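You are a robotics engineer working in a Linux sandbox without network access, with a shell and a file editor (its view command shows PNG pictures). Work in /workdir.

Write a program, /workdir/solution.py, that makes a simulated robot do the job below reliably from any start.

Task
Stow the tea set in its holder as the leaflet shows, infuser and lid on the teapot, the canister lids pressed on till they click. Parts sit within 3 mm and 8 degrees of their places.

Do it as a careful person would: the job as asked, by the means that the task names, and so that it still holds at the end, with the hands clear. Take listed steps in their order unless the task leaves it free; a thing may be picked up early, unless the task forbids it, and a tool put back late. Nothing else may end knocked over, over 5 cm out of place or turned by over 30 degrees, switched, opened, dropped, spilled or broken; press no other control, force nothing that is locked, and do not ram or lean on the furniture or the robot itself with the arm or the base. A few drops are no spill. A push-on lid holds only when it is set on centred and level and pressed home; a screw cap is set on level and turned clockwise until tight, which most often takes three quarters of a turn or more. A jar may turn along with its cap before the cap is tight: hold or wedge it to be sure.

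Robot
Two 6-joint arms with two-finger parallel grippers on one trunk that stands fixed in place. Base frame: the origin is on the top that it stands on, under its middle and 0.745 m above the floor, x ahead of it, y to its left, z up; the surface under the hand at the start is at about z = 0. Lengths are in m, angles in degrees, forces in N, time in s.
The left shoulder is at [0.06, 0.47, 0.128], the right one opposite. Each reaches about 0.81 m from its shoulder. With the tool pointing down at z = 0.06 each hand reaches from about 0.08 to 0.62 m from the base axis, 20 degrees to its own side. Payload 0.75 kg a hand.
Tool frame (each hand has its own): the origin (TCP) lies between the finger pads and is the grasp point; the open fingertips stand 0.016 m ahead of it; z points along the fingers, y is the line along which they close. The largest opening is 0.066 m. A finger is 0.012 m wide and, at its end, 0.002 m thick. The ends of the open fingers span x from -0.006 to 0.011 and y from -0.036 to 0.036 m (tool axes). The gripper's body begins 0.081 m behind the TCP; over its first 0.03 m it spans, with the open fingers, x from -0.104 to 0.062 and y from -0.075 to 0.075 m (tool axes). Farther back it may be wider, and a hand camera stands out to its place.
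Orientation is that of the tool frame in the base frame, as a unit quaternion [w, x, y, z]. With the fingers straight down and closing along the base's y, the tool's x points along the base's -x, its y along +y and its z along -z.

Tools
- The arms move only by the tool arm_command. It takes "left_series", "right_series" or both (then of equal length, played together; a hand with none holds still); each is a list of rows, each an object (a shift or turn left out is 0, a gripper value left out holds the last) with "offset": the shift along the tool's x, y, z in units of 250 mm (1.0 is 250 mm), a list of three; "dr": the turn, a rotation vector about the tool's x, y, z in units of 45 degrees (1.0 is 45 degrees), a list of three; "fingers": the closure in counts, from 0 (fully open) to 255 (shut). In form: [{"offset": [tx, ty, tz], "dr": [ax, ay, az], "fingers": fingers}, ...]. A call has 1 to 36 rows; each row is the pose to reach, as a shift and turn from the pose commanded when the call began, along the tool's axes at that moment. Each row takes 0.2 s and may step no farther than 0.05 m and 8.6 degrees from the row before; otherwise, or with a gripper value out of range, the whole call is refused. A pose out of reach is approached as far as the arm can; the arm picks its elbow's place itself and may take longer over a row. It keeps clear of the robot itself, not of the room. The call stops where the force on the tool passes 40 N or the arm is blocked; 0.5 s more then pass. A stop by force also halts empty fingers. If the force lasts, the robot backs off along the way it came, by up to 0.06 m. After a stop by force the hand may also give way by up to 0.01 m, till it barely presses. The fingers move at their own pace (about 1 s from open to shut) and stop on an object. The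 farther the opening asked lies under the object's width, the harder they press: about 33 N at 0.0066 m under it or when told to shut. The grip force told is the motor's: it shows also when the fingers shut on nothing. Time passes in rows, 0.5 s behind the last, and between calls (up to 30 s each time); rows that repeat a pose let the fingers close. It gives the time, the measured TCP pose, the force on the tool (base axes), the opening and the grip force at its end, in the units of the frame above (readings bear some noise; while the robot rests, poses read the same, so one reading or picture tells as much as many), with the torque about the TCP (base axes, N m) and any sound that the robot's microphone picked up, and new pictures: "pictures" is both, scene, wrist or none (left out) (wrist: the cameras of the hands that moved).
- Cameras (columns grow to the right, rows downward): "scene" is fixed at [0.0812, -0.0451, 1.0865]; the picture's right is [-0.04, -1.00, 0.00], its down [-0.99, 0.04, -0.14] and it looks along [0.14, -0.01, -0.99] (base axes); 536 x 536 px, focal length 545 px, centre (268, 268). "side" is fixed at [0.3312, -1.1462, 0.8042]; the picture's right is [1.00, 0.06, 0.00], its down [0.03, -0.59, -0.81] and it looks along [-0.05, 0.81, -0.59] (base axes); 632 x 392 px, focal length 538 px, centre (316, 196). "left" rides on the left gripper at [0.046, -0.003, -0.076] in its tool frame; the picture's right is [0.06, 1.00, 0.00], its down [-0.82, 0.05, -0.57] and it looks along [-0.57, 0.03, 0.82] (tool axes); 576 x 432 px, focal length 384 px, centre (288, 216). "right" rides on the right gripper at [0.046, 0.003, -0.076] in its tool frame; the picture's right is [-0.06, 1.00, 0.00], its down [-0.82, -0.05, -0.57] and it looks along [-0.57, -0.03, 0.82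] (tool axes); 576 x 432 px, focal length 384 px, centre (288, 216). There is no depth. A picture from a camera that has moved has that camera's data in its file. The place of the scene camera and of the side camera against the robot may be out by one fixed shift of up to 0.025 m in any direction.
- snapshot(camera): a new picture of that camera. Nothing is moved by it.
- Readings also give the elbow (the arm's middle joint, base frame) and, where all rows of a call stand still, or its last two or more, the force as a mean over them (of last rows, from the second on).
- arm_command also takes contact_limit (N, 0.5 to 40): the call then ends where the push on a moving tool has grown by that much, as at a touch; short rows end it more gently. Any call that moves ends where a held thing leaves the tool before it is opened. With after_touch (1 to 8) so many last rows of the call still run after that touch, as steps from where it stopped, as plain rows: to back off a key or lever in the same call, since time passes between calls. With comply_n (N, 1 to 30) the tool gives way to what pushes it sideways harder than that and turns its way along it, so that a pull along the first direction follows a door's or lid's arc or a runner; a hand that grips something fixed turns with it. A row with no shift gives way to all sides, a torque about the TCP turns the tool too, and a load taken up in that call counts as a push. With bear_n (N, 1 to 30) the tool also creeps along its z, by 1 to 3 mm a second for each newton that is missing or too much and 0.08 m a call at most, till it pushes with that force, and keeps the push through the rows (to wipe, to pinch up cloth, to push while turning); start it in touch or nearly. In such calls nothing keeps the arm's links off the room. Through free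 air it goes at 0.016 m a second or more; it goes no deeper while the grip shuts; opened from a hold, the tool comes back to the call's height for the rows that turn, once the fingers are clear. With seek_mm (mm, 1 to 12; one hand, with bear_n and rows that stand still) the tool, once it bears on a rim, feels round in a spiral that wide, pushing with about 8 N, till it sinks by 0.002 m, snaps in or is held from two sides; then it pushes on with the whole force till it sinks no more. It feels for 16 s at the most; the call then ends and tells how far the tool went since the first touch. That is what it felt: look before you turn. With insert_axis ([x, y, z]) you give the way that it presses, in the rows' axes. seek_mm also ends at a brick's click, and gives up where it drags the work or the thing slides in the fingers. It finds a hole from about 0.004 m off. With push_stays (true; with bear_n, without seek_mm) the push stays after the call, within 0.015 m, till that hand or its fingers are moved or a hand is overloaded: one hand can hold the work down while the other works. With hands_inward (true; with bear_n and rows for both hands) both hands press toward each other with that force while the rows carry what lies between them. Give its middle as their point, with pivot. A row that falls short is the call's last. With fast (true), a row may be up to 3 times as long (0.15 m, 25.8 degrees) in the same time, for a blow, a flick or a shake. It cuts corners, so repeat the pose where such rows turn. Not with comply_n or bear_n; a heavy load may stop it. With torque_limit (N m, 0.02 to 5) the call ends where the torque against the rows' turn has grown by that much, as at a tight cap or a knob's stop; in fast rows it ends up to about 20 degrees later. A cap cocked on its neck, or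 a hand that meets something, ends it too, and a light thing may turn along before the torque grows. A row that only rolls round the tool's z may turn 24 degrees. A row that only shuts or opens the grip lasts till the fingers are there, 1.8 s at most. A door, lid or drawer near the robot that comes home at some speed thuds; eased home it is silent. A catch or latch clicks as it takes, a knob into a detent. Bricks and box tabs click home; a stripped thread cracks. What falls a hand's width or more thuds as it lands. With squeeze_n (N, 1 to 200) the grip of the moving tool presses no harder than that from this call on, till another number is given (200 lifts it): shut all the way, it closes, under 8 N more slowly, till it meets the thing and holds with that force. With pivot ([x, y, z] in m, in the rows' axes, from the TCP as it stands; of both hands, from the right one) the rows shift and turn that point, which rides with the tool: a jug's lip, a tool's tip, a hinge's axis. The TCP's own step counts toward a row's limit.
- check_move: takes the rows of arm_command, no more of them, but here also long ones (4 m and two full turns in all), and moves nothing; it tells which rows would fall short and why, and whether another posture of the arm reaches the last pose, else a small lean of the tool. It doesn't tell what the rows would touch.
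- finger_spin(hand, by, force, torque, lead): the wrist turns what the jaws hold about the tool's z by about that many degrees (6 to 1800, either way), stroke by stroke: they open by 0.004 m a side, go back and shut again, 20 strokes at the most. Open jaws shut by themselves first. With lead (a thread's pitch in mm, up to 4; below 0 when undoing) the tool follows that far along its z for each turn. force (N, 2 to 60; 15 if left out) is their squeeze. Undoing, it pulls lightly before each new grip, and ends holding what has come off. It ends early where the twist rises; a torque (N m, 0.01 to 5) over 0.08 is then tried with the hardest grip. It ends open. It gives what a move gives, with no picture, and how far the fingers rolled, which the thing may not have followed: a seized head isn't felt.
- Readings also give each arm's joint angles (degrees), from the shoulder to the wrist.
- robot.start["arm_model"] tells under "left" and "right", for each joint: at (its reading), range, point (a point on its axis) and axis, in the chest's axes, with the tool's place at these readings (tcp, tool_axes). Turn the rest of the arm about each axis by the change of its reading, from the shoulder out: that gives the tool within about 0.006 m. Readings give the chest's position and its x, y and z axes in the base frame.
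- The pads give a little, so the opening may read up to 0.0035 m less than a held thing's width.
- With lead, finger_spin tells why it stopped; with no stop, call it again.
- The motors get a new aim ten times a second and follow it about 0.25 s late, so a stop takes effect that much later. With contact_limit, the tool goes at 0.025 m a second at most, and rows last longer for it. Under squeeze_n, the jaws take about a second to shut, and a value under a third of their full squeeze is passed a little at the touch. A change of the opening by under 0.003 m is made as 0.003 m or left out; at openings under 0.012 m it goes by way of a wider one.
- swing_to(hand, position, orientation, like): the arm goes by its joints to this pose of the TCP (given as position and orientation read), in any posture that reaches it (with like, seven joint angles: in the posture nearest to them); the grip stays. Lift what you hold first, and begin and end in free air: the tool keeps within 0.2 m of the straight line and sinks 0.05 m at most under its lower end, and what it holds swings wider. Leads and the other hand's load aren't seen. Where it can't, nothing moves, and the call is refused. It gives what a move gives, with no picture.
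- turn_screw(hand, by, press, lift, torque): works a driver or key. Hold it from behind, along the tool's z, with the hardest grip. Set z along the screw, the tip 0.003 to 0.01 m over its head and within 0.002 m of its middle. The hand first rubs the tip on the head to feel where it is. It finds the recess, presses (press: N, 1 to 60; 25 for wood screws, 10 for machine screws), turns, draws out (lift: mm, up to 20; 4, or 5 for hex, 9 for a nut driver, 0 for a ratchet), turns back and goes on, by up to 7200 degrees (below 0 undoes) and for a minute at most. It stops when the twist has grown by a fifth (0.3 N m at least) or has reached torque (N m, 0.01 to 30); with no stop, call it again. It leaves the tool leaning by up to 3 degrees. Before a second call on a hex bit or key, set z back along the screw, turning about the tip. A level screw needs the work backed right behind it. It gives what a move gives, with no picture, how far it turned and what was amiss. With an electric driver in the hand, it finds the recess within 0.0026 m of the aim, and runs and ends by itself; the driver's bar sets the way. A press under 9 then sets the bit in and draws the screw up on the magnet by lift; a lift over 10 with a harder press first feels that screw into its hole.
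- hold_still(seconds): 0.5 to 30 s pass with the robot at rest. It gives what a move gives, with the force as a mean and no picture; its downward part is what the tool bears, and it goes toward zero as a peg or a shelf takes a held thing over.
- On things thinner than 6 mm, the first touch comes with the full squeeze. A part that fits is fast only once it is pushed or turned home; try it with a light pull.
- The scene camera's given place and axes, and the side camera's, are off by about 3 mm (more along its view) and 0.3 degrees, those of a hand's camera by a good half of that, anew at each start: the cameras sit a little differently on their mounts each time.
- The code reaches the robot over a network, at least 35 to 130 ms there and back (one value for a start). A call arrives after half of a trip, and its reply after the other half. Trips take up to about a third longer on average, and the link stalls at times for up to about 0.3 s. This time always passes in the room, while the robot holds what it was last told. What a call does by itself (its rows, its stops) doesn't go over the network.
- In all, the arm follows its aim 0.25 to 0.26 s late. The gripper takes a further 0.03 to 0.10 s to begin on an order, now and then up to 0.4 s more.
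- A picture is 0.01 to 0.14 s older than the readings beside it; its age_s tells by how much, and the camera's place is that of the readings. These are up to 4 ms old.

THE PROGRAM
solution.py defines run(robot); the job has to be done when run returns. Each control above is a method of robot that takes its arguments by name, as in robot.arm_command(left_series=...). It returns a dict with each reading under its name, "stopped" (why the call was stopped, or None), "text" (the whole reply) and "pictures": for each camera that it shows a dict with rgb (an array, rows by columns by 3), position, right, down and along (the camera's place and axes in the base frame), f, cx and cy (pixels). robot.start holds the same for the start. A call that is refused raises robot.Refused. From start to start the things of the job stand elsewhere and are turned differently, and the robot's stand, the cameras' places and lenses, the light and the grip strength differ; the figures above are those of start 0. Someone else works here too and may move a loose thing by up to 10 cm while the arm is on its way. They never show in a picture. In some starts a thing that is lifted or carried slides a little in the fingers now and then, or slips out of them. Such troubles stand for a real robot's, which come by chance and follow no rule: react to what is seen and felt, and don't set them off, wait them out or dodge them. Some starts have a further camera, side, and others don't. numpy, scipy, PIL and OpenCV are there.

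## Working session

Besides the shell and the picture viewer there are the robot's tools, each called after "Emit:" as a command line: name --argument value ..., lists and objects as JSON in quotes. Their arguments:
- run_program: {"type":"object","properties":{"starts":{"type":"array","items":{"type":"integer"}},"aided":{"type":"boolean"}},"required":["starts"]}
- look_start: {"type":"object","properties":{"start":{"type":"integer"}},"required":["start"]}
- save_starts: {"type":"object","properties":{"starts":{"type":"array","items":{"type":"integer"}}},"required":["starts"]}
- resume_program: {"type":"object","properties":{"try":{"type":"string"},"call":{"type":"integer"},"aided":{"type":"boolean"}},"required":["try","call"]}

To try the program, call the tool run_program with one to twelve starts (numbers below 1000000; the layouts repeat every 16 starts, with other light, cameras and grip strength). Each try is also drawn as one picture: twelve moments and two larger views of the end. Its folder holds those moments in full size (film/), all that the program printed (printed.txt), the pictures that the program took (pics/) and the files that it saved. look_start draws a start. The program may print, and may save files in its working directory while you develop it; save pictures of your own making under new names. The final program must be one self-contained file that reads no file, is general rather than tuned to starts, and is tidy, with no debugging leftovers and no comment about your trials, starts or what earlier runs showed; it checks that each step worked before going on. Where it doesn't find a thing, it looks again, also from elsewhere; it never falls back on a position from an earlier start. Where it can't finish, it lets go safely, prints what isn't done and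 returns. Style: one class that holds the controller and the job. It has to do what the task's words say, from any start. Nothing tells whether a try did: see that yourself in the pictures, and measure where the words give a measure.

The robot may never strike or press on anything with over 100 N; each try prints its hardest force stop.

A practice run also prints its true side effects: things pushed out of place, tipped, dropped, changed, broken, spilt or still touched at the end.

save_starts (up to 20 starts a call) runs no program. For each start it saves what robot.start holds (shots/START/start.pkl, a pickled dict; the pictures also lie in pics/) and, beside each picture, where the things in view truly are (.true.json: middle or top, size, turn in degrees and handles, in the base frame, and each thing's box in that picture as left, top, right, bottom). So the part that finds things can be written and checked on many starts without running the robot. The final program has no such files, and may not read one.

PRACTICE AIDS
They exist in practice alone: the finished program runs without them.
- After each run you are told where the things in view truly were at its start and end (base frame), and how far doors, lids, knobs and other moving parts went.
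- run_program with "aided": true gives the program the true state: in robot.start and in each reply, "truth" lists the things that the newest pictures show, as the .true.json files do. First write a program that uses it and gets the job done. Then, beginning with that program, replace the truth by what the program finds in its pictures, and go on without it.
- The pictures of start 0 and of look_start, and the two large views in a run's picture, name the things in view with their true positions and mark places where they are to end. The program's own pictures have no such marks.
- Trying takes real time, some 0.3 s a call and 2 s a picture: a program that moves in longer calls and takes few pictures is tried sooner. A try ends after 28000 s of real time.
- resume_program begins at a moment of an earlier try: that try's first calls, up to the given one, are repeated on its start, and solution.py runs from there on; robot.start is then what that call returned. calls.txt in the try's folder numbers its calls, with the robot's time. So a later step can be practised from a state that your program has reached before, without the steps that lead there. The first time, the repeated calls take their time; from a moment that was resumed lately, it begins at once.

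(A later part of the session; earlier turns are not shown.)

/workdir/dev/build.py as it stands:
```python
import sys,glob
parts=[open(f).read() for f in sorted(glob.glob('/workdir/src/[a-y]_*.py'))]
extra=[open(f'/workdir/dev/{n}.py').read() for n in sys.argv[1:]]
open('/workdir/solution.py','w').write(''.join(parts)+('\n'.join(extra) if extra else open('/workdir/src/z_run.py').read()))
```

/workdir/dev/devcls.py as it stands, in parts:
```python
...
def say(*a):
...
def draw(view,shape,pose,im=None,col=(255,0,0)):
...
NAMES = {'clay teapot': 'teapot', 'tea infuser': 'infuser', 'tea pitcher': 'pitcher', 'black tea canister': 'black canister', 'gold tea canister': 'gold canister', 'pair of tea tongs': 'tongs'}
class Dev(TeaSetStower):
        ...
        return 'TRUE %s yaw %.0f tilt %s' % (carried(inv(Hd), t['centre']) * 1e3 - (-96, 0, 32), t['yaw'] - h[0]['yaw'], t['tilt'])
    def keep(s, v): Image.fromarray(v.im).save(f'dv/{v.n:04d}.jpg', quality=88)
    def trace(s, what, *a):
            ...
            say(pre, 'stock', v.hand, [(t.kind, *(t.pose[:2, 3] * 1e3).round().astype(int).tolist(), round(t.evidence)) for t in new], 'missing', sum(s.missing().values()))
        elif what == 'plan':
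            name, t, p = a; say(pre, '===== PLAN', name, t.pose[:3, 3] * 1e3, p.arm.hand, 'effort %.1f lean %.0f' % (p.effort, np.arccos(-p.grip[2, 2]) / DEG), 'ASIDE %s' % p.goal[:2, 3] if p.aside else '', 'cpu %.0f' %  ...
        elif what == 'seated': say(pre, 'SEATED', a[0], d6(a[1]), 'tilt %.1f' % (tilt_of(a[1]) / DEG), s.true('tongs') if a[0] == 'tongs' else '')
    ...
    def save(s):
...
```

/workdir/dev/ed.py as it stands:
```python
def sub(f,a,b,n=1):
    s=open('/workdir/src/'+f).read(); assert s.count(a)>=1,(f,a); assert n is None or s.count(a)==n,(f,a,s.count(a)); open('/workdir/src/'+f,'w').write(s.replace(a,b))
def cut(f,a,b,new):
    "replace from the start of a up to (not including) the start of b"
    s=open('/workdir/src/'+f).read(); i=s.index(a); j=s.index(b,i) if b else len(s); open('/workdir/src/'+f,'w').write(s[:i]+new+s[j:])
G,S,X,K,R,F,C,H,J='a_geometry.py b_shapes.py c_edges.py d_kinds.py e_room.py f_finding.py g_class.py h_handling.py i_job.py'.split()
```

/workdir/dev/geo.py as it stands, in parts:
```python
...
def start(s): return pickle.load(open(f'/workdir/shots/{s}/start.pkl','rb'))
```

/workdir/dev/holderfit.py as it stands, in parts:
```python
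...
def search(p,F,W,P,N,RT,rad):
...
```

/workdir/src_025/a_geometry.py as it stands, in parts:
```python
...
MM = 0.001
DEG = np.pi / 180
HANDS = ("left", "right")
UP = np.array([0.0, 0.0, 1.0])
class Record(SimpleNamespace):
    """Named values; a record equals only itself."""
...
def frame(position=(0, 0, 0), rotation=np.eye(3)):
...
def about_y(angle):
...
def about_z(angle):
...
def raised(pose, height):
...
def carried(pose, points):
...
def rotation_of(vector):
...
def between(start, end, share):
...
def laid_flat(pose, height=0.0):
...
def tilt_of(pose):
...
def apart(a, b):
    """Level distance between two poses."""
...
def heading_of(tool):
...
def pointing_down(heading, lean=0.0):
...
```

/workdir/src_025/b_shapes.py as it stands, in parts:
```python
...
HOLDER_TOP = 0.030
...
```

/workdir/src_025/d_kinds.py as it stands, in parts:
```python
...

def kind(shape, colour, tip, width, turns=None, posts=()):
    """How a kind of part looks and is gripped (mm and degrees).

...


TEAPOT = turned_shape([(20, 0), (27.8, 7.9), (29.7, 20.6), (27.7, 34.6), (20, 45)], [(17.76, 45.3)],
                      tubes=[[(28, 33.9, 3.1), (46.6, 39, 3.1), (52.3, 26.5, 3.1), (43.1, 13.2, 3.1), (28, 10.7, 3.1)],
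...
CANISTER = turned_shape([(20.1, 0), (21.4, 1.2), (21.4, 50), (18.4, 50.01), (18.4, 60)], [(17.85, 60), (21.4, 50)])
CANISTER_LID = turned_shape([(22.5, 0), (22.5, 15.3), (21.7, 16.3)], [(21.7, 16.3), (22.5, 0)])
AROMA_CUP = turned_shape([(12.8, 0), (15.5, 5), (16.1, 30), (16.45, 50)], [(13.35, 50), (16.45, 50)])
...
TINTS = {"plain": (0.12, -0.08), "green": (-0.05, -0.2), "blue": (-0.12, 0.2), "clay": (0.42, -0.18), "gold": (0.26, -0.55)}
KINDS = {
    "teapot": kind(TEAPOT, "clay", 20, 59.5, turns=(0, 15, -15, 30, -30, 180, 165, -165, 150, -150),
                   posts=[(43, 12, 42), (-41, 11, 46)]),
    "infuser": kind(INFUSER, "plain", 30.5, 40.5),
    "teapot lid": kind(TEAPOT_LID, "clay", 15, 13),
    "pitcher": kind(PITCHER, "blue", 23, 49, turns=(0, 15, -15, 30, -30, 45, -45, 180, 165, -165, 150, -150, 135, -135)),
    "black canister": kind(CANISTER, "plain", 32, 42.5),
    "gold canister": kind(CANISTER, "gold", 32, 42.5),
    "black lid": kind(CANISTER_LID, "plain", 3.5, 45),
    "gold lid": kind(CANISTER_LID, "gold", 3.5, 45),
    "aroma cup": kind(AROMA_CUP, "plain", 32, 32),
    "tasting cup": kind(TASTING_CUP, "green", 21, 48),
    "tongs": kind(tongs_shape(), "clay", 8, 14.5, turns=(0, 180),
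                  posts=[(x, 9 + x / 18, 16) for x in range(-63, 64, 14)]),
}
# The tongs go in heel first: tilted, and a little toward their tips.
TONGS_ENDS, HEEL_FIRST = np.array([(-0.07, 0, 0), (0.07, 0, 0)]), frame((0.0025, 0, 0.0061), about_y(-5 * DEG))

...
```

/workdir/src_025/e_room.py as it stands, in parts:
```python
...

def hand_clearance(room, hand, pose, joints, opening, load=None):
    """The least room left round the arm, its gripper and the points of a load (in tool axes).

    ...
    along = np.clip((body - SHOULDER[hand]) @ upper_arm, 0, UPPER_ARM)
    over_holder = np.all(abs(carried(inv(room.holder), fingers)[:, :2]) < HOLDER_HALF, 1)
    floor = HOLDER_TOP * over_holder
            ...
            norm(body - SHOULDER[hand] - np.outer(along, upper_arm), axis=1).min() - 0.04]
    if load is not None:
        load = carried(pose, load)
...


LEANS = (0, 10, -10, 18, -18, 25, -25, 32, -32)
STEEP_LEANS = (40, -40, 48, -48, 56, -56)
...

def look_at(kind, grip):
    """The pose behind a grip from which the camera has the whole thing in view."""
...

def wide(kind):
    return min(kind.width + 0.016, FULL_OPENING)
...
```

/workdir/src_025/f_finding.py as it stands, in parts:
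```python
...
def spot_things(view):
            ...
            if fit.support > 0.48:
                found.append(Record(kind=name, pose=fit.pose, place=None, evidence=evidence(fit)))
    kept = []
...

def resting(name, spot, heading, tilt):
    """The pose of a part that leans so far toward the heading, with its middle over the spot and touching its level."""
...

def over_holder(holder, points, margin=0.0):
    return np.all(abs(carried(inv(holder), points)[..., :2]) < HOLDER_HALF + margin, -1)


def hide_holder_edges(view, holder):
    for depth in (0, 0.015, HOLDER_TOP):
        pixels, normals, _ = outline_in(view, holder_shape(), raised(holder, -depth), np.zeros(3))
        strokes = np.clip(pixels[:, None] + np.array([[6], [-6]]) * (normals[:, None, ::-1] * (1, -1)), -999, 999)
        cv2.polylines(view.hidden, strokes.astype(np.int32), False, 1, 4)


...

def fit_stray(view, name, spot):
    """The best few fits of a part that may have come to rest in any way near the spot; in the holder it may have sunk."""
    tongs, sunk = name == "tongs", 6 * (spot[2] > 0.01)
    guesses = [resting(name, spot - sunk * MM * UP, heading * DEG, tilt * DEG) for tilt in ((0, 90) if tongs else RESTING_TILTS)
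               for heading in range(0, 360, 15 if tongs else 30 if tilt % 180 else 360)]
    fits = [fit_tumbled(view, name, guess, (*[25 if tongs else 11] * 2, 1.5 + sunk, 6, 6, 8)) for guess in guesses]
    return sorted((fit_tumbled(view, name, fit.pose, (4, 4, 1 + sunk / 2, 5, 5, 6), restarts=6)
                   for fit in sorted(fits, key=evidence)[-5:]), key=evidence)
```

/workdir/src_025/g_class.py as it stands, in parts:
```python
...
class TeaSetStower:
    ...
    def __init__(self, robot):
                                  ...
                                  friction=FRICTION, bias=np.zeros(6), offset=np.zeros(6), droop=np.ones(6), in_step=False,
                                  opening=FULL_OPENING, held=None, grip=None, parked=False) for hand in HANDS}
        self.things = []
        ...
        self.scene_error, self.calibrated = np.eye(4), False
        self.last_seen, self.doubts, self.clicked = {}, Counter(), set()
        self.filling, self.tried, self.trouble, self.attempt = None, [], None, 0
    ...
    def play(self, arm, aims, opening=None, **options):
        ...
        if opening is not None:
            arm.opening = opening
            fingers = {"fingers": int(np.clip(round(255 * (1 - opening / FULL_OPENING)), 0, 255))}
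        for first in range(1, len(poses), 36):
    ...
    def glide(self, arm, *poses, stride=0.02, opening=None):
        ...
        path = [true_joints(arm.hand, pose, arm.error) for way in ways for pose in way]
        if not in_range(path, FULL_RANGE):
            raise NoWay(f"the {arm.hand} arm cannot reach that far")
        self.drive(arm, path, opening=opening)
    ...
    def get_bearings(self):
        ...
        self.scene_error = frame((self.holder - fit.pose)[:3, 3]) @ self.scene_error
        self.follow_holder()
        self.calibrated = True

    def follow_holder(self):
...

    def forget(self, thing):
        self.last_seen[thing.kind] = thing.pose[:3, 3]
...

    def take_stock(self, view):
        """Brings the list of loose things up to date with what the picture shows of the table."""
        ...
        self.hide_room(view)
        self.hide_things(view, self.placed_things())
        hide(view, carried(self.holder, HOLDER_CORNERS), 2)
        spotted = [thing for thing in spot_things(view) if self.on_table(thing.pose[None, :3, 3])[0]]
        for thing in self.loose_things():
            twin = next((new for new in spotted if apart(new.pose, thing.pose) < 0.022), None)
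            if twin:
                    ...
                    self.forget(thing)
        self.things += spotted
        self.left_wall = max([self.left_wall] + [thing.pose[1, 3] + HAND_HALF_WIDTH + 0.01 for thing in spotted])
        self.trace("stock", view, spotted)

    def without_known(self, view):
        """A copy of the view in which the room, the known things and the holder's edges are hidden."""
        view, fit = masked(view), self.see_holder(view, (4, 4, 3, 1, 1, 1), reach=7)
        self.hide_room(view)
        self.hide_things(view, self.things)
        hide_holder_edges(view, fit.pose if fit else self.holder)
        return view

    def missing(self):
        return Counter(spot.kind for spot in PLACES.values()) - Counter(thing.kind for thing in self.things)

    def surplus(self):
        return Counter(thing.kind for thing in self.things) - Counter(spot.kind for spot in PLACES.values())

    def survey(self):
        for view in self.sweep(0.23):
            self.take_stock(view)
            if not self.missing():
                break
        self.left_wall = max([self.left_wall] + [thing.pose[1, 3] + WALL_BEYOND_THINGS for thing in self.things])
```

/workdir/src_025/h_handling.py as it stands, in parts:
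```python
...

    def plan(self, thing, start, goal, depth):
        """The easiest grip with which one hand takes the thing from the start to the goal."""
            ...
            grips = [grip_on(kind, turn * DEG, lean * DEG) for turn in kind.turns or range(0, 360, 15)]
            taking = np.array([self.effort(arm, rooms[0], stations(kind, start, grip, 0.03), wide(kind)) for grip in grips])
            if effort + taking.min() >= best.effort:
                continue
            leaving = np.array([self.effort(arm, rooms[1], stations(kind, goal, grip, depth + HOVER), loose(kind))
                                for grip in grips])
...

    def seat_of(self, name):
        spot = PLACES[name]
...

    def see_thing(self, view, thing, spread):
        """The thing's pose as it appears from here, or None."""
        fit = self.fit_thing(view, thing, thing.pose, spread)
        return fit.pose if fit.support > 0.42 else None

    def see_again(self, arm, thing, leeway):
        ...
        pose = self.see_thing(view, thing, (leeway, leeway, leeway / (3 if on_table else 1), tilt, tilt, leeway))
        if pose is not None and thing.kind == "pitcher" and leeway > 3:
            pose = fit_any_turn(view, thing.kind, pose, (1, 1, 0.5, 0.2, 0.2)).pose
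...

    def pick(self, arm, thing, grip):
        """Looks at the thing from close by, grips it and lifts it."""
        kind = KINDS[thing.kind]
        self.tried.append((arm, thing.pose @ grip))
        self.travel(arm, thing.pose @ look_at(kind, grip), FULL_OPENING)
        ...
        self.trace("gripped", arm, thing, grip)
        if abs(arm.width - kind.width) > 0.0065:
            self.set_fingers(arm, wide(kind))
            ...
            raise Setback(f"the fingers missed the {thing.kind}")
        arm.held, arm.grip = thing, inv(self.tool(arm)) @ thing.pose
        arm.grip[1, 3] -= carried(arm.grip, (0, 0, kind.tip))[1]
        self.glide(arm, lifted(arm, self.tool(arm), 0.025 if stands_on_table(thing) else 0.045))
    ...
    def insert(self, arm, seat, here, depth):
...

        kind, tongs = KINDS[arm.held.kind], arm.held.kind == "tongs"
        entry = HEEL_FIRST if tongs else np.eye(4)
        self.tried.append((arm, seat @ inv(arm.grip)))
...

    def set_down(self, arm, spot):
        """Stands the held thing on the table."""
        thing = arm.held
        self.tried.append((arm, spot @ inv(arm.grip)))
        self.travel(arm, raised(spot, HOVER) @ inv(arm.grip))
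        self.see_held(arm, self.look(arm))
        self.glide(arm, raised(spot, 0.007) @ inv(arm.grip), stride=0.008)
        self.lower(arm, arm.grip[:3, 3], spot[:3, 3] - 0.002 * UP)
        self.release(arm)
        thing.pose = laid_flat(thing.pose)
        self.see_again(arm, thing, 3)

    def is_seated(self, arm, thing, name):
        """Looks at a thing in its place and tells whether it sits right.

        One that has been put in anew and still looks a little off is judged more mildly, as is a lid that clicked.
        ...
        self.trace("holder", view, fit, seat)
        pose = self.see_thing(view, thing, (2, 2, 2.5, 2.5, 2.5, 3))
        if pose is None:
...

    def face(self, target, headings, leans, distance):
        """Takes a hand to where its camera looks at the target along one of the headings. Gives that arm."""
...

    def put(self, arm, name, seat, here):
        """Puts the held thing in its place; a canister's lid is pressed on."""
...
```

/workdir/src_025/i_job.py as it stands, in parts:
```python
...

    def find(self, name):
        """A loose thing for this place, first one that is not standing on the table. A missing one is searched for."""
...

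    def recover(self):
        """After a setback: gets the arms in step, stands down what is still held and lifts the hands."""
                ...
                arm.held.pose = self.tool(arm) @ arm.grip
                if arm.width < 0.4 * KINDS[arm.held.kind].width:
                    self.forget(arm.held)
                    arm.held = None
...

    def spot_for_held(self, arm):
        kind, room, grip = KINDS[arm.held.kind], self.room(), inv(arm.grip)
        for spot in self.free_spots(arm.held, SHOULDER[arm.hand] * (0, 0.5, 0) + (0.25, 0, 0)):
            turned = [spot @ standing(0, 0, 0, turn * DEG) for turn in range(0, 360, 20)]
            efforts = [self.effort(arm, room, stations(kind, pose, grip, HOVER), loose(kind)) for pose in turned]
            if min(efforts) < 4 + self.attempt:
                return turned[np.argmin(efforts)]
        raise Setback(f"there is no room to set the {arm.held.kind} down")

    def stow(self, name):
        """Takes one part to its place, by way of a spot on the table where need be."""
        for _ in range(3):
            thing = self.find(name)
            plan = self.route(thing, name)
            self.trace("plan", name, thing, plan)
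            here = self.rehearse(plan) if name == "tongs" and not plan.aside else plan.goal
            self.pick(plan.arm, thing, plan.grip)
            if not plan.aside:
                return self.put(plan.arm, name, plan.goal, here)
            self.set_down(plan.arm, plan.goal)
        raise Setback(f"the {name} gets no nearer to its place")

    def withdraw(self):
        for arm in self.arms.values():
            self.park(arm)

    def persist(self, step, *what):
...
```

```bash
cd /workdir/dev; cat > e80.py <<'E'
from ed import *
# ---- holds
cut(K,'def kind(shape, colour, tip','TEAPOT = turned','''def hold(tip, width, at=(0, 0, 0), roll=0, steepest=140):
    """A way to grip a part (mm and degrees), in axes that may be shifted and rolled about the part's x.

    `tip` is the height of the fingertips, `width` the opening and `steepest` the most that the fingers may lean.
    """
    return Record(tip=tip * MM, width=width * MM, axes=frame(MM * np.array(at), rotation_of((roll * DEG, 0, 0))),
                  steepest=steepest)


def kind(shape, colour, *holds, turns=None, posts=()):
    """How a kind of part looks and is gripped. It goes to its place by the first hold; the others serve after a fall.

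    A part that is not round has `turns`, the headings from which it may be gripped (degrees), and `posts`:
    x, radius and top of what juts out (mm).
    """
    return Record(shape=shape, colour=colour, holds=holds, turns=turns, posts=MM * np.array(posts, float).reshape(-1, 3))


''')
cut(K,'KINDS = {','# The tongs go in heel','''KINDS = {
    "teapot": kind(TEAPOT, "clay", hold(20, 59.5), turns=(0, 15, -15, 30, -30, 180, 165, -165, 150, -150),
                   posts=[(43, 12, 42), (-41, 11, 46)]),
    "infuser": kind(INFUSER, "plain", hold(30.5, 40.5), hold(10, 31.5)),
    "teapot lid": kind(TEAPOT_LID, "clay", hold(15, 13, steepest=60), hold(1, 41)),
    "pitcher": kind(PITCHER, "blue", hold(23, 49), turns=(0, 15, -15, 30, -30, 45, -45, 180, 165, -165, 150, -150, 135, -135)),
    "black canister": kind(CANISTER, "plain", hold(32, 42.5)),
    "gold canister": kind(CANISTER, "gold", hold(32, 42.5)),
    "black lid": kind(CANISTER_LID, "plain", hold(3.5, 45)),
    "gold lid": kind(CANISTER_LID, "gold", hold(3.5, 45)),
    "aroma cup": kind(AROMA_CUP, "plain", hold(32, 32), hold(15, 32)),
    "tasting cup": kind(TASTING_CUP, "green", hold(21, 48)),
    "tongs": kind(tongs_shape(), "clay", hold(8, 14.5), hold(2.5, 16, (-35, -5.5, 8), roll=-90),
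                  *[hold(8, 14.5 + x / 10, (x, 0, 0), roll) for x in (-50, 35) for roll in (0, 18, -18)],
                  turns=(0, 180), posts=[(x, 9 + x / 18, 16) for x in range(-63, 64, 14)]),
}
''')
sub(S if False else K,'[(21.7, 16.3), (22.5, 0)])','[(21.7, 16.3), (22.5, 0)])')
# ---- room
sub(R,'''def hand_clearance(room''','''def over_holder(holder, points, margin=0.0):
    return np.all(abs(carried(inv(holder), points)[..., :2]) < HOLDER_HALF + margin, -1)


def wall_gap(left_wall, hand, joints):
    """The room between the left wall and the corner of the upper arm, which swings out behind the shoulder."""
    return left_wall - SHOULDER[hand][1] - 0.3 * np.sin(joints[0]) * np.sin(joints[1]) - 0.02


def hand_clearance(room''')
cut(R,'    over_holder = np.all','    if load is not None','''    on_holder = over_holder(room.holder, fingers)
    above = fingers[:, 2] - HOLDER_TOP * on_holder
    fingers[:, 2] += on_holder * np.clip(0.015 - above, 0, 0.015) * (above > -MM)
    gaps = [clearance(room, np.vstack([fingers, body])).min(), above.min() + 0.012 * (above.min() > -MM),
            body[:, 2].min() - 0.005, clearance(room, forearm).min() - 0.04, wall_gap(room.left_wall, hand, joints),
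            norm(body - SHOULDER[hand] - np.outer(along, upper_arm), axis=1).min() - 0.04]
''')
cut(F,'def over_holder','def hide_holder_edges','')
cut(R,'LEANS = (0','def look_at','''LEANS, STEEP_LEANS, MOST_SLANT = (0, 10, 18, 25, 32), tuple(range(39, 141, 7)), 62
HOVER, SLIDE_ROOM = 0.018, 0.006


def slant_of(tool):
    """How far the fingers point away from straight down, in degrees."""
    return 180 - tilt_of(tool) / DEG


def leans_for(hold, *poses):
    """The leans of the fingers (degrees) that may suit a thing in all these poses, each with the least slant it takes."""
    tilts = np.array([tilt_of(pose @ hold.axes) / DEG for pose in poses])
    leans = [lean for lean in LEANS + STEEP_LEANS * bool(tilts.max() > 20)
             if lean <= hold.steepest and abs(lean - tilts).max() < MOST_SLANT]
    return [(signed, norm(lean - tilts)) for lean in sorted(leans, key=lambda lean: norm(lean - tilts)) for signed in {lean, -lean}]


def grip_on(hold, turn, lean):
    """The tool's pose in the thing's axes."""
    rotation = pointing_down(turn, lean)
    return hold.axes @ frame((hold.tip + 0.006 * np.cos(lean) + 0.005 * abs(np.sin(lean))) * UP - rotation @ PAD, rotation)


def backed_off(kind, grip, gap):
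    """The grip drawn back along the fingers till their tips are so far clear of the thing."""
    near = kind.shape.body[abs(kind.shape.body[:, 0] - carried(grip, PAD)[0]) < 0.035]
    return grip @ frame((0, 0, carried(inv(grip), near)[:, 2].min() - FINGERTIP[2] - gap))


''')
cut(R,'def wide(kind)',None,'''def wide(hold):
    return min(hold.width + 0.016, FULL_OPENING)


def loose(hold):
    return min(hold.width + 0.009, FULL_OPENING)
''')
# ---- finding
cut(F,'def resting(','def hide_holder_edges','''def resting(name, spot, rotation):
    """The pose of a part that is turned so, with its middle over the spot and touching the spot's level."""
    pose = frame(spot - middle_of(name, frame(rotation=rotation)), rotation)
    return raised(pose, spot[2] - carried(pose, KINDS[name].shape.body)[:, 2].min())


def tipped(name, tilt, step):
    """The rotations of a part that leans so far, toward every so many degrees; the tongs roll sideways."""
    headings = range(0, 360, step if tilt % 180 or KINDS[name].turns else 360)
    return [about_z(heading * DEG) @ about_y(tilt * DEG) @ about_z(np.pi / 2 * (name == "tongs")) for heading in headings]


''')
cut(F,'def fit_stray',None,'''def fit_stray(view, name, spot):
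    """The best few fits of a part that may have come to rest in any way near the spot; in the holder it may have sunk."""
    tongs, sunk = name == "tongs", 6 * (spot[2] > 0.01)
    guesses = [resting(name, spot - sunk * MM * UP, rotation) for tilt in ((0, 90) if tongs else RESTING_TILTS)
               for rotation in tipped(name, tilt, 15 if tongs or not tilt else 30)]
    fits = [fit_tumbled(view, name, guess, (*[25 if tongs else 11] * 2, 1.5 + sunk, 6, 6, 8)) for guess in guesses]
    return sorted((fit_tumbled(view, name, fit.pose, (4, 4, 1 + sunk / 2, 5, 5, 6), restarts=6)
                   for fit in sorted(fits, key=evidence)[-6:]), key=evidence)
''')
sub(F,'found.append(Record(kind=name, pose=fit.pose, place=None, evidence=evidence(fit)))','found.append(Record(kind=name, pose=fit.pose, place=None, evidence=evidence(fit), doubtful=False))')
# ---- class
sub(C,'opening=FULL_OPENING, held=None, grip=None, parked=False) for hand in HANDS}','held=None, hold=None, grip=None, parked=False) for hand in HANDS}')
sub(C,'''            arm.opening = opening
''','')
sub(C,'self.last_seen, self.doubts, self.clicked = {}, Counter(), set()','self.last_seen, self.doubts, self.clicked, self.fallen = {}, Counter(), set(), set()')
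sub(C,'''        if not in_range(path, FULL_RANGE):
''','''        if not in_range(path, FULL_RANGE) or wall_gap(self.left_wall, arm.hand, path[-1]) < -2 * MM:
''')
cut(C,'    def forget(self','    def take_stock','''    def forget(self, thing, fallen=False):
        self.last_seen[thing.kind] = middle_of(thing.kind, thing.pose)
        self.things.remove(thing)
        if fallen:
            self.fallen.add(thing.kind)

''')
sub(C,'''        self.hide_things(view, self.placed_things())
        hide(view, carried(self.holder, HOLDER_CORNERS), 2)''','''        self.hide_things(view, itertools.filterfalse(stands_on_table, self.things))
        hide(view, carried(self.holder, HOLDER_CORNERS), 2)''')
sub(C,'''        for thing in self.loose_things():
            twin =''','''        for thing in list(filter(stands_on_table, self.things)):
            twin =''')
sub(C,'''        self.things += spotted
''','''        for thing in spotted:
            thing.doubtful = thing.kind in self.fallen
        self.things += spotted
''')
cut(C,'    def without_known','    def missing','''    def without_known(self, view):
        """A copy of the view in which the room, the holder's edges and the things that are beyond doubt are hidden."""
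        view, fit = masked(view), self.see_holder(view, (4, 4, 3, 1, 1, 1), reach=7)
        self.hide_room(view)
        self.hide_things(view, [thing for thing in self.things
                                if thing.place or not (thing.doubtful or thing.kind in self.surplus())])
        hide_holder_edges(view, fit.pose if fit else self.holder)
        return view

    def strays(self, view, kind, within):
        """Gives what in this picture may be a part of this kind that has fallen, so far from where it was last seen."""
        view = self.without_known(view)
        spots = (spot for spot in strange_spots(view, self.holder) if (spot[2] > 0 or self.on_table(spot[None])[0])
                 and norm(spot - self.last_seen.get(kind, 9)) < within)
        fits = [fit_stray(view, kind, spot)[-1] for spot in itertools.islice(spots, 3)]
        self.trace("strays", view, kind, fits)
        for fit in sorted(fits, key=evidence, reverse=True):
            if evidence(fit) > 15 and fit.support > 0.45:
                yield Record(kind=kind, pose=fit.pose, place=None, evidence=evidence(fit), doubtful=True)

    def face(self, target, headings, leans, distance):
        """Takes a hand to where its camera looks at the target along one of the headings. Gives that arm."""
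        room = self.room()
        options = [Record(arm=arm, pose=facing(arm, target, heading, lean * DEG, distance))
                   for arm, heading, lean in itertools.product(self.arms.values(), headings, leans)]
        for option in options:
            option.effort = self.effort(option.arm, room, [option.pose], FULL_OPENING) + 4 * option.arm.parked
        best = min(options, key=lambda option: option.effort)
        if not np.isfinite(best.effort):
            raise NoWay("no hand can look from there")
        self.travel(best.arm, best.pose, FULL_OPENING)
        return best.arm

    def examine(self, thing):
        """Looks at a doubtful thing from two sides and takes over the pose that fits both pictures best, or forgets it."""
        middle, headings, views = middle_of(thing.kind, thing.pose), DEG * np.arange(0, 360, 30), []
        with suppress(NoWay):
            while len(views) < 2:
                arm = self.face(middle, headings, (12, 0, 24, -12), 0.21 if thing.kind == "tongs" else 0.17)
                views.append(self.without_known(self.look(arm)))
                headings = headings[np.cos(headings - heading_of(self.tool(arm))) < 0.6]
        spot = np.r_[middle[:2], HOLDER_TOP * over_holder(self.holder, middle)]
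        readings = [[fit_tumbled(view, thing.kind, fit.pose, (2.5, 2.5, 2.5, 3, 3, 3), restarts=4) for view in views]
                    for view in views for fit in fit_stray(view, thing.kind, spot)]
        best = max(readings, key=lambda fits: sum(map(evidence, fits)), default=[])
        self.trace("examined", thing, views, readings, best)
        self.things.remove(thing)
        if best and np.mean([fit.support for fit in best]) > 0.52 and sum(map(evidence, best)) > 40:
            thing.pose, thing.doubtful = between(best[0].pose, best[-1].pose, 0.5), False
            if tilt_of(thing.pose) < 8 * DEG and thing.pose[2, 3] < 0.006:
                thing.pose = laid_flat(thing.pose)
            self.things = [other for other in self.things if other.place or norm(
                middle_of(other.kind, other.pose) - middle_of(thing.kind, thing.pose)) > 0.02] + [thing]

''')
cut(H,'    def face(self','    def put(self','')
# ---- planning
cut(H,'    def plan(self','    def seat_of','''    def plan(self, thing, start, goal, depth, holds):
        """The easiest grip with which one hand takes the thing from the start to the goal."""
        def efforts(pose, room, height, opening):
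            slants = [slant_of(pose @ grip) for grip in grips]
            return np.array([(slant / 20) ** 2 + self.effort(arm, room, stations(kind, pose, grip, height), opening)
                             if slant < MOST_SLANT else np.inf for grip, slant in zip(grips, slants)])

        kind = KINDS[thing.kind]
        rooms = [self.room(thing, *self.beneath(pose)) for pose in (start, goal)]
        best = Record(effort=np.inf)
        for hold in holds:
            effort = 3 * (hold is not holds[0])
            for (lean, least_slant), arm in itertools.product(leans_for(hold, start, goal), self.arms.values()):
                if effort + (least_slant / 20) ** 2 >= best.effort:
                    break
                grips = [grip_on(hold, turn * DEG, lean * DEG) for turn in kind.turns or range(0, 360, 15)]
                taking = effort + efforts(start, rooms[0], 0.03, wide(hold))
                if taking.min() >= best.effort:
                    continue
                leaving = efforts(goal, rooms[1], depth + HOVER, loose(hold))
                first, last = (np.argmin(taking + leaving),) * 2 if kind.turns else (taking.argmin(), leaving.argmin())
                if taking[first] + leaving[last] < best.effort:
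                    best = Record(effort=taking[first] + leaving[last], arm=arm, hold=hold, grip=grips[first],
                                  goal=goal @ grips[last] @ inv(grips[first]), aside=False)
        return best

    def free_spots(self, thing, near):
        """Spots on the table with room all round for the thing, the best first."""
        kind, room = KINDS[thing.kind], self.room(thing)
        spots = np.array([(x, y, 0) for x in np.arange(0.1, 0.5, 0.015) for y in np.arange(-0.42, 0.43, 0.015)])
        gaps = clearance(room, spots + 0.005 * UP) - norm(kind.shape.hull[:, :2], axis=1).max()
        cost = norm(spots - near * (1, 1, 0), axis=1) / 0.1 + (np.maximum(0.04 - gaps, 0) / 0.015) ** 2
        cost[gaps < 0.008] = np.inf
        while np.isfinite(cost.min()):
            spot = spots[cost.argmin()]
            cost[norm(spots - spot, axis=1) < 0.05] = np.inf
            yield spot

    def route(self, thing, name):
        """The plan that takes the thing to its place, or first to a spot from which that is easier.

        A fallen thing that cannot be stood up in one move is laid down nearer to upright, or the other way round.
        The tongs are then let go with the hand on its side, which keeps them off the table.
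        """
        seat, depth, holds = self.seat_of(name), PLACES[name].depth, KINDS[thing.kind].holds
        fallen, detour = tilt_of(thing.pose) > 20 * DEG, 4
        best = Record(effort=np.inf) if fallen else self.plan(thing, thing.pose, seat, depth, holds[:1])
        for tilt in (0, 30, 60, 90) if fallen else (0,):
            height = 0.027 * (name == "tongs" and tilt == 30)
            goals = (resting(thing.kind, spot + height * UP, rotation) for spot in self.free_spots(thing, np.array([0.17, 0, 0]))
                     for rotation in tipped(thing.kind, tilt, 60))
            for number, goal in zip(range(36), goals):
                if best.effort < 2 * detour + fallen * number:
                    break
                onward = detour + (0 if tilt else self.plan(thing, goal, seat, depth, holds[:1]).effort)
                if onward < best.effort:
                    plan = self.plan(thing, thing.pose, goal, 0, holds)
                    plan.effort, plan.aside = plan.effort + onward, True
                    best = min(best, plan, key=lambda plan: plan.effort)
            if np.isfinite(best.effort):
                return best
        thing.doubtful = True
        raise Setback(f"no hand can take the {thing.kind} to its place")

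''')
sub(H,'''        if pose is not None and thing.kind == "pitcher" and leeway > 3:''','''        if pose is not None and thing.kind == "pitcher" and leeway > 3 and tilt_of(pose) < 20 * DEG:''')
sub(H,'''    def pick(self, arm, thing, grip):
        """Looks at the thing from close by, grips it and lifts it."""
        kind = KINDS[thing.kind]
''','''    def pick(self, thing, plan):
        """Looks at the thing from close by, grips it and lifts it."""
        kind, arm, hold, grip = KINDS[thing.kind], plan.arm, plan.hold, plan.grip
''')
sub(H,'wide(kind))','wide(hold))',2)
sub(H,'arm.width - kind.width','arm.width - hold.width')
sub(H,'''        arm.held, arm.grip = thing, inv(self.tool(arm)) @ thing.pose
        arm.grip[1, 3] -= carried(arm.grip, (0, 0, kind.tip))[1]''','''        arm.held, arm.hold, arm.grip = thing, hold, inv(self.tool(arm)) @ thing.pose
        arm.grip[1, 3] -= carried(arm.grip @ hold.axes, hold.tip * UP)[1]''')
sub(H,'''        kind, tongs = KINDS[arm.held.kind], arm.held.kind == "tongs"
''','''        tongs = arm.held.kind == "tongs"
''')
sub(H,'loose(kind))','loose(arm.hold))',2)
cut(H,'    def set_down','    def is_seated','''    def set_down(self, arm, spot):
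        """Sets the held thing on the table. One that is not upright settles as it will, and has to be found again."""
        thing = arm.held
        self.tried.append((arm, spot @ inv(arm.grip)))
        self.travel(arm, raised(spot, HOVER) @ inv(arm.grip))
        self.see_held(arm, self.look(arm))
        self.glide(arm, raised(spot, 0.007) @ inv(arm.grip), stride=0.008)
        self.lower(arm, arm.grip[:3, 3], spot[:3, 3] - 0.002 * UP)
        self.release(arm)
        if tilt_of(spot) > 5 * DEG:
            return self.forget(thing, fallen=True)
        thing.pose = laid_flat(thing.pose)
        self.see_again(arm, thing, 3)

''')
sub(H,'''            self.follow_holder()
            self.forget(thing)
''','''            self.follow_holder()
            self.forget(thing, fallen=True)
''')
# ---- job
cut(J,'    def find(self','    def recover','''    def search(self, kind, height, within):
        """Sweeps the table till no part of this kind is missing. One that has fallen is looked for so far from where it was."""
        for thing in [thing for thing in self.loose_things() if thing.kind in self.surplus()]:
            self.last_seen.setdefault(kind, thing.pose[:3, 3])
            self.forget(thing)
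        examined = []
        for view in self.sweep(height, self.last_seen.get(kind)):
            self.take_stock(view)
            for thing in itertools.chain(self.loose_things(kind), self.strays(view, kind, within)):
                if thing.doubtful:
                    middle = middle_of(kind, thing.pose)
                    self.things = [other for other in self.things if other is not thing]
                    if all(norm(middle - spot) > 0.02 for spot in examined):
                        examined.append(middle)
                        self.things.append(thing)
                        self.examine(thing)
                if kind not in self.missing() and not any(other.doubtful for other in self.loose_things(kind)):
                    return

    def find(self, name):
        """A loose thing for this place, first one that is not standing on the table. A missing one is searched for."""
        kind = PLACES[name].kind
        for thing in self.loose_things(kind):
            if thing.doubtful:
                self.examine(thing)
        for height, within in ((0.2, 0.16), (0.25, np.inf), (0.16, np.inf)):
            if kind in self.missing():
                self.search(kind, height, within)
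        if not self.loose_things(kind):
            raise Lost(f"the {kind} is nowhere to be seen")
        return min(self.loose_things(kind), key=lambda thing: (
            2 - thing.pose[1, 3] if stands_on_table(thing) else apart(thing.pose, self.seat_of(name))))

''')
sub(J,'''                if arm.width < 0.4 * KINDS[arm.held.kind].width:
                    self.forget(arm.held)''','''                if arm.width < 0.4 * arm.hold.width:
                    self.forget(arm.held, fallen=True)''')
cut(J,'    def spot_for_held','    def withdraw','''    def spot_for_held(self, arm):
        """Where the held thing can be set down: upright, or else as it hangs under the hand."""
        thing, room, grip = arm.held, self.room(), inv(arm.grip)
        for rotation in (np.eye(3), pointing_down(0) @ arm.grip[:3, :3]):
            for spot in self.free_spots(thing, SHOULDER[arm.hand] * (0, 0.5, 0) + (0.25, 0, 0)):
                poses = [resting(thing.kind, spot, about_z(turn * DEG) @ rotation) for turn in range(0, 360, 20)]
                efforts = [self.effort(arm, room, stations(KINDS[thing.kind], pose, grip, HOVER), loose(arm.hold)) for pose in poses]
                if min(efforts) < 5 + self.attempt:
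                    return poses[np.argmin(efforts)]
        raise Setback(f"there is no room to set the {thing.kind} down")

    def stow(self, name):
        """Takes one part to its place, by way of spots on the table where need be."""
        for _ in range(5):
            thing = self.find(name)
            thing.doubtful = self.attempt >= 3
            plan = self.route(thing, name)
            self.trace("plan", name, thing, plan)
            here = self.rehearse(plan) if name == "tongs" and not plan.aside else plan.goal
            self.pick(thing, plan)
            if not plan.aside:
                return self.put(plan.arm, name, plan.goal, here)
            self.set_down(plan.arm, plan.goal)
        raise Setback(f"the {name} gets no nearer to its place")

''')
E
python e80.py && cd .. && python dev/build.py && python -c "import solution" && echo ok
```

```text
ok
```

```bash
cd /workdir/dev; cat > e81.py <<'E'
from ed import *
sub(J,'''            if thing.doubtful:
                self.examine(thing)
        for height''','''            if thing.doubtful and not self.beneath(thing.pose):
                self.examine(thing)
        for height''')
sub(C,'''        readings = [[fit_tumbled(view, thing.kind, fit.pose, (2.5, 2.5, 2.5, 3, 3, 3), restarts=4) for view in views]
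                    for view in views for fit in fit_stray(view, thing.kind, spot)]
        best = max(readings, key=lambda fits: sum(map(evidence, fits)), default=[])
''','''        readings = [[fit_tumbled(view, thing.kind, pose, (2.5, 2.5, 2.5, 3, 3, 3), restarts=4) for view in views]
                    for pose in [thing.pose] + [fit.pose for view in views for fit in fit_stray(view, thing.kind, spot)]]
        best = max(readings, key=lambda fits: sum(map(evidence, fits)))
''')
sub(H,'''    def see_thing(self, view, thing, spread):
        """The thing's pose as it appears from here, or None."""
        fit = self.fit_thing(view, thing, thing.pose, spread)
        return fit.pose if fit.support > 0.42 else None
''','''    def see_thing(self, view, thing, *spreads):
        """The thing's pose as it appears from here, within the first of the spreads that gives a fit, or None."""
        fits = (self.fit_thing(view, thing, thing.pose, spread) for spread in spreads)
        return next((fit.pose for fit in fits if fit.support > 0.42), None)
''')
sub(H,'(2, 2, 2.5, 2.5, 2.5, 3))','(2, 2, 2.5, 2.5, 2.5, 3), (5, 5, 5, 9, 9, 6))')
s=open('devcls.py').read()
s=s.replace("""        elif what == 'plan':""","""        elif what == 'strays':
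            v, k, fits = a
            for f in fits: v.im = draw(v, KINDS[k].shape, f.pose, v.im, (0, 255, 255))
            if fits: s.keep(v)
            say(pre, 'strays', k, ['%s t%.0f %.2f/%.0f' % ((middle_of(k, f.pose) * 1e3).round(), tilt_of(f.pose) / DEG, f.support, evidence(f)) for f in fits], s.near(k, fits[0].pose) if fits else '')
        elif what == 'examined':
            t, vs, rs, best = a; k = t.kind
            for v, f in zip(vs, best):
                v.im = draw(v, KINDS[k].shape, f.pose); s.keep(v)
            if best:
                alt = {}
                for r in rs: key = int(round(tilt_of(r[0].pose) / DEG / 30) * 30); alt[key] = max(alt.get(key, 0), round(sum(map(evidence, r))))
                say(pre, 'EXAMINED', k, [v.n for v in vs], ['%s t%.0f %.2f/%.0f' % ((middle_of(k, f.pose) * 1e3).round(), tilt_of(f.pose) / DEG, f.support, evidence(f)) for f in best], alt, s.near(k, best[0].pose))
        elif what == 'plan':""")
s=s.replace("""    def keep(s, v)""","""    def near(s, k, pose):
        T = [x for x in s.robot.truth or [] if NAMES.get(x['name'], x['name']) == k]
        if not T: return ''
        t = min(T, key=lambda x: norm(x['centre'] - middle_of(k, pose))); return 'TRUE %s t%s' % (np.array(t['centre']) * 1e3, t['tilt'])
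    def keep(s, v)""")
s=s.replace("'ASIDE %s' % p.goal[:2, 3] if p.aside else ''","'ASIDE %s t%.0f hold %d' % (p.goal[:2, 3], tilt_of(p.goal) / DEG, KINDS[t.kind].holds.index(p.hold)) if p.aside else ''")
open('devcls.py','w').write(s)
open('x_drop.py','w').write('''
def drop(s, name, rng):
    k = PLACES[name].kind; t = s.find(name); on = rng.random() < ON_HOLDER; s.tried = []
    spots = [carried(s.holder, (rng.uniform(-.1, .03), rng.uniform(-.14, .14), 0.03)) for _ in range(12)] if on else list(itertools.islice(s.free_spots(t, np.array([rng.uniform(.15, .4), np.sign(t.pose[1, 3]) * 0.27, 0])), 6))
    spots = [p for p in spots if clearance(s.room(t), p[None] + 0.03 * UP)[0] > 0.028]
    for _ in range(30):
        if not spots: return
        tilt = rng.uniform(*TILTS.get(k, (50, 100))); R = tipped(k, tilt, 30); R = R[rng.integers(len(R))]
        p = s.plan(t, t.pose, resting(k, spots[rng.integers(len(spots))] + rng.uniform(.02, .04) * UP, R), 0, KINDS[k].holds[:1])
        if p.effort < 40: break
    else: return say('NO DROP', k)
    s.pick(t, p); arm = p.arm
    s.travel(arm, p.goal @ inv(arm.grip)); s.set_fingers(arm, FULL_OPENING); t.pose = s.tool(arm) @ arm.grip; arm.held = None; s.forget(t, fallen=True)
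    s.glide(arm, s.tool(arm) @ frame((0, 0, -0.04)))
    say('>>>>> DROP', k, 'on holder' if on else 'on table', 'tilt %.0f' % tilt, t.pose[:3, 3] * 1e3); s.trouble = Setback('dropped')
ON_HOLDER = 0.25
TILTS = {'teapot': (5, 25), 'tongs': (50, 60), 'teapot lid': (30, 100)}
DROPS = ['infuser', 'teapot lid', 'pitcher', 'gold lid', 'aroma cup 0', 'aroma cup 2', 'tasting cup 1', 'tasting cup 3', 'tongs']
def run(robot):
    s = Dev(robot); rng = np.random.default_rng(int(abs(robot.start['left_position'][0]) * 1e4))
    try:
        s.persist(s.get_bearings); s.persist(s.survey)
        for name in PLACES:
            if name not in DROPS + ['teapot', 'gold canister'] or PLACES[name].on in s.undone(): continue
            if name in DROPS: s.persist(drop, s, name, rng)
            say('<<<<< RESULT', name, s.persist(s.stow, name))
        s.persist(s.withdraw)
    except Exception: say(traceback.format_exc()); print(traceback.format_exc())
    finally: s.save()
''')
E
python e81.py && cd .. && python dev/build.py devcls x_drop && python -c "import solution" && echo ok
```

```text
ok
```

Emit:
run_program --starts '[29,30]' --aided true

```text
start 29: the program ran to its end; ended at 1848 s after 976 calls; force stops 2, the hardest at 47 N; side effects: none; picture: runs/026_start29/film.png
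truly, at the start (base frame, m): tea set holder middle [0.357, 0.012, 0.015], turned -95.0 degrees; tasting cup middle [0.324, 0.378, 0.018], turned 160.0 degrees; aroma cup middle [0.084, 0.083, 0.025], turned 45.0 degrees; tasting cup middle [0.064, 0.306, 0.018], turned -174.0 degrees; aroma cup middle [0.099, -0.154, 0.025], turned -17.0 degrees; tasting cup middle [0.332, -0.229, 0.018], turned -71.0 degrees; aroma cup middle [0.469, -0.211, 0.025], turned -177.0 degrees; tasting cup middle [0.16, -0.071, 0.018], turned 16.0 degrees; aroma cup middle [0.186, -0.362, 0.025], turned 108.0 degrees; clay teapot middle [0.433, 0.27, 0.023], turned -108.0 degrees; tea infuser middle [0.339, 0.287, 0.019], turned -93.0 degrees; teapot lid middle [0.223, 0.394, 0.013], turned 24.0 degrees; tea pitcher middle [0.162, 0.032, 0.03], turned -163.0 degrees; black tea canister middle [0.128, -0.275, 0.03], turned -103.0 degrees; gold tea canister middle [0.532, -0.273, 0.03], turned 169.0 degrees; pair of tea tongs middle [0.154, 0.201, 0.008], turned 113.0 degrees
truly, at the end (base frame, m): tea set holder middle [0.357, 0.012, 0.015], turned -95.0 degrees; tasting cup middle [0.455, 0.431, 0.023], turned 87.0 degrees; aroma cup middle [0.377, 0.122, 0.037], turned -108.0 degrees; tasting cup middle [0.064, 0.306, 0.018], turned -174.0 degrees; aroma cup middle [0.356, -0.316, 0.025], turned 8.0 degrees; tasting cup middle [0.332, -0.229, 0.018], turned -71.0 degrees; aroma cup middle [0.365, -0.024, 0.037], turned 133.0 degrees; tasting cup middle [0.16, -0.071, 0.018], turned 16.0 degrees; aroma cup middle [0.186, -0.362, 0.025], turned 108.0 degrees; clay teapot middle [0.436, 0.051, 0.035], turned -94.0 degrees; tea infuser middle [0.436, 0.054, 0.048], turned 150.0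 degrees; teapot lid middle [0.436, 0.054, 0.073], turned 76.0 degrees; tea pitcher middle [0.429, -0.043, 0.042], turned -95.0 degrees; black tea canister middle [0.128, -0.275, 0.03], turned -103.0 degrees; gold tea canister middle [0.423, -0.123, 0.042], turned -170.0 degrees; pair of tea tongs middle [0.262, 0.02, 0.032], turned -95.0 degrees
Gave up a step: the gold lid does not sit right.
Gave up a step: the left arm was stopped: out of reach.
Gave up a step: the left arm was stopped: out of reach.
Gave up a step: the left arm was stopped: out of reach.

start 30: the program ran to its end; ended at 3060 s after 1286 calls; force stops 9, the hardest at 54 N; side effects: none; picture: runs/026_start30/film.png
truly, at the start (base frame, m): tea set holder middle [0.357, 0.108, 0.015], turned -99.0 degrees; tasting cup middle [0.243, 0.495, 0.018], turned -119.0 degrees; aroma cup middle [0.157, 0.308, 0.025], turned -152.0 degrees; tasting cup middle [0.474, 0.509, 0.018], turned -30.0 degrees; aroma cup middle [0.106, 0.206, 0.025], turned -32.0 degrees; tasting cup middle [0.343, -0.353, 0.018], turned -37.0 degrees; aroma cup middle [0.107, -0.111, 0.025], turned -170.0 degrees; tasting cup middle [0.551, -0.168, 0.018], turned -127.0 degrees; aroma cup middle [0.169, -0.331, 0.025], turned 145.0 degrees; clay teapot middle [0.414, 0.394, 0.023], turned 41.0 degrees; tea infuser middle [0.233, 0.349, 0.019], turned -98.0 degrees; teapot lid middle [0.266, 0.419, 0.013], turned -156.0 degrees; tea pitcher middle [0.354, -0.139, 0.03], turned 86.0 degrees; black tea canister middle [0.203, -0.14, 0.03], turned -149.0 degrees; gold tea canister middle [0.436, -0.163, 0.03], turned 175.0 degrees; pair of tea tongs middle [0.138, 0.015, 0.008], turned 64.0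 degrees
truly, at the end (base frame, m): tea set holder middle [0.357, 0.108, 0.015], turned -99.0 degrees; tasting cup middle [0.315, 0.153, 0.034], turned -177.0 degrees; aroma cup middle [0.362, 0.069, 0.037], turned -109.0 degrees; tasting cup middle [0.29, 0.005, 0.034], turned 86.0 degrees; aroma cup middle [0.386, 0.216, 0.037], turned 4.0 degrees; tasting cup middle [0.343, -0.353, 0.018], turned -37.0 degrees; aroma cup middle [0.107, -0.111, 0.025], turned -170.0 degrees; tasting cup middle [0.551, -0.168, 0.018], turned -127.0 degrees; aroma cup middle [0.169, -0.331, 0.025], turned 145.0 degrees; clay teapot middle [0.44, 0.14, 0.035], turned -100.0 degrees; tea infuser middle [0.313, 0.081, 0.041], turned -69.0 degrees; teapot lid middle [0.266, 0.419, 0.013], turned -156.0 degrees; tea pitcher middle [0.423, 0.045, 0.042], turned -99.0 degrees; black tea canister middle [0.203, -0.14, 0.03], turned -149.0 degrees; gold tea canister middle [0.411, -0.032, 0.042], turned -179.0 degrees; pair of tea tongs middle [0.342, -0.183, 0.008], turned -40.0 degrees
Gave up a step: the right arm was stopped: stopped in row 5 (right hand): the force on the tool passed its limit at 47 N (the readings are from after the stop); the commanded pose is now the measured one.
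Gave up a step: no hand can take the gold lid to its place.
Gave up a step: the tongs does not go into its place.
```

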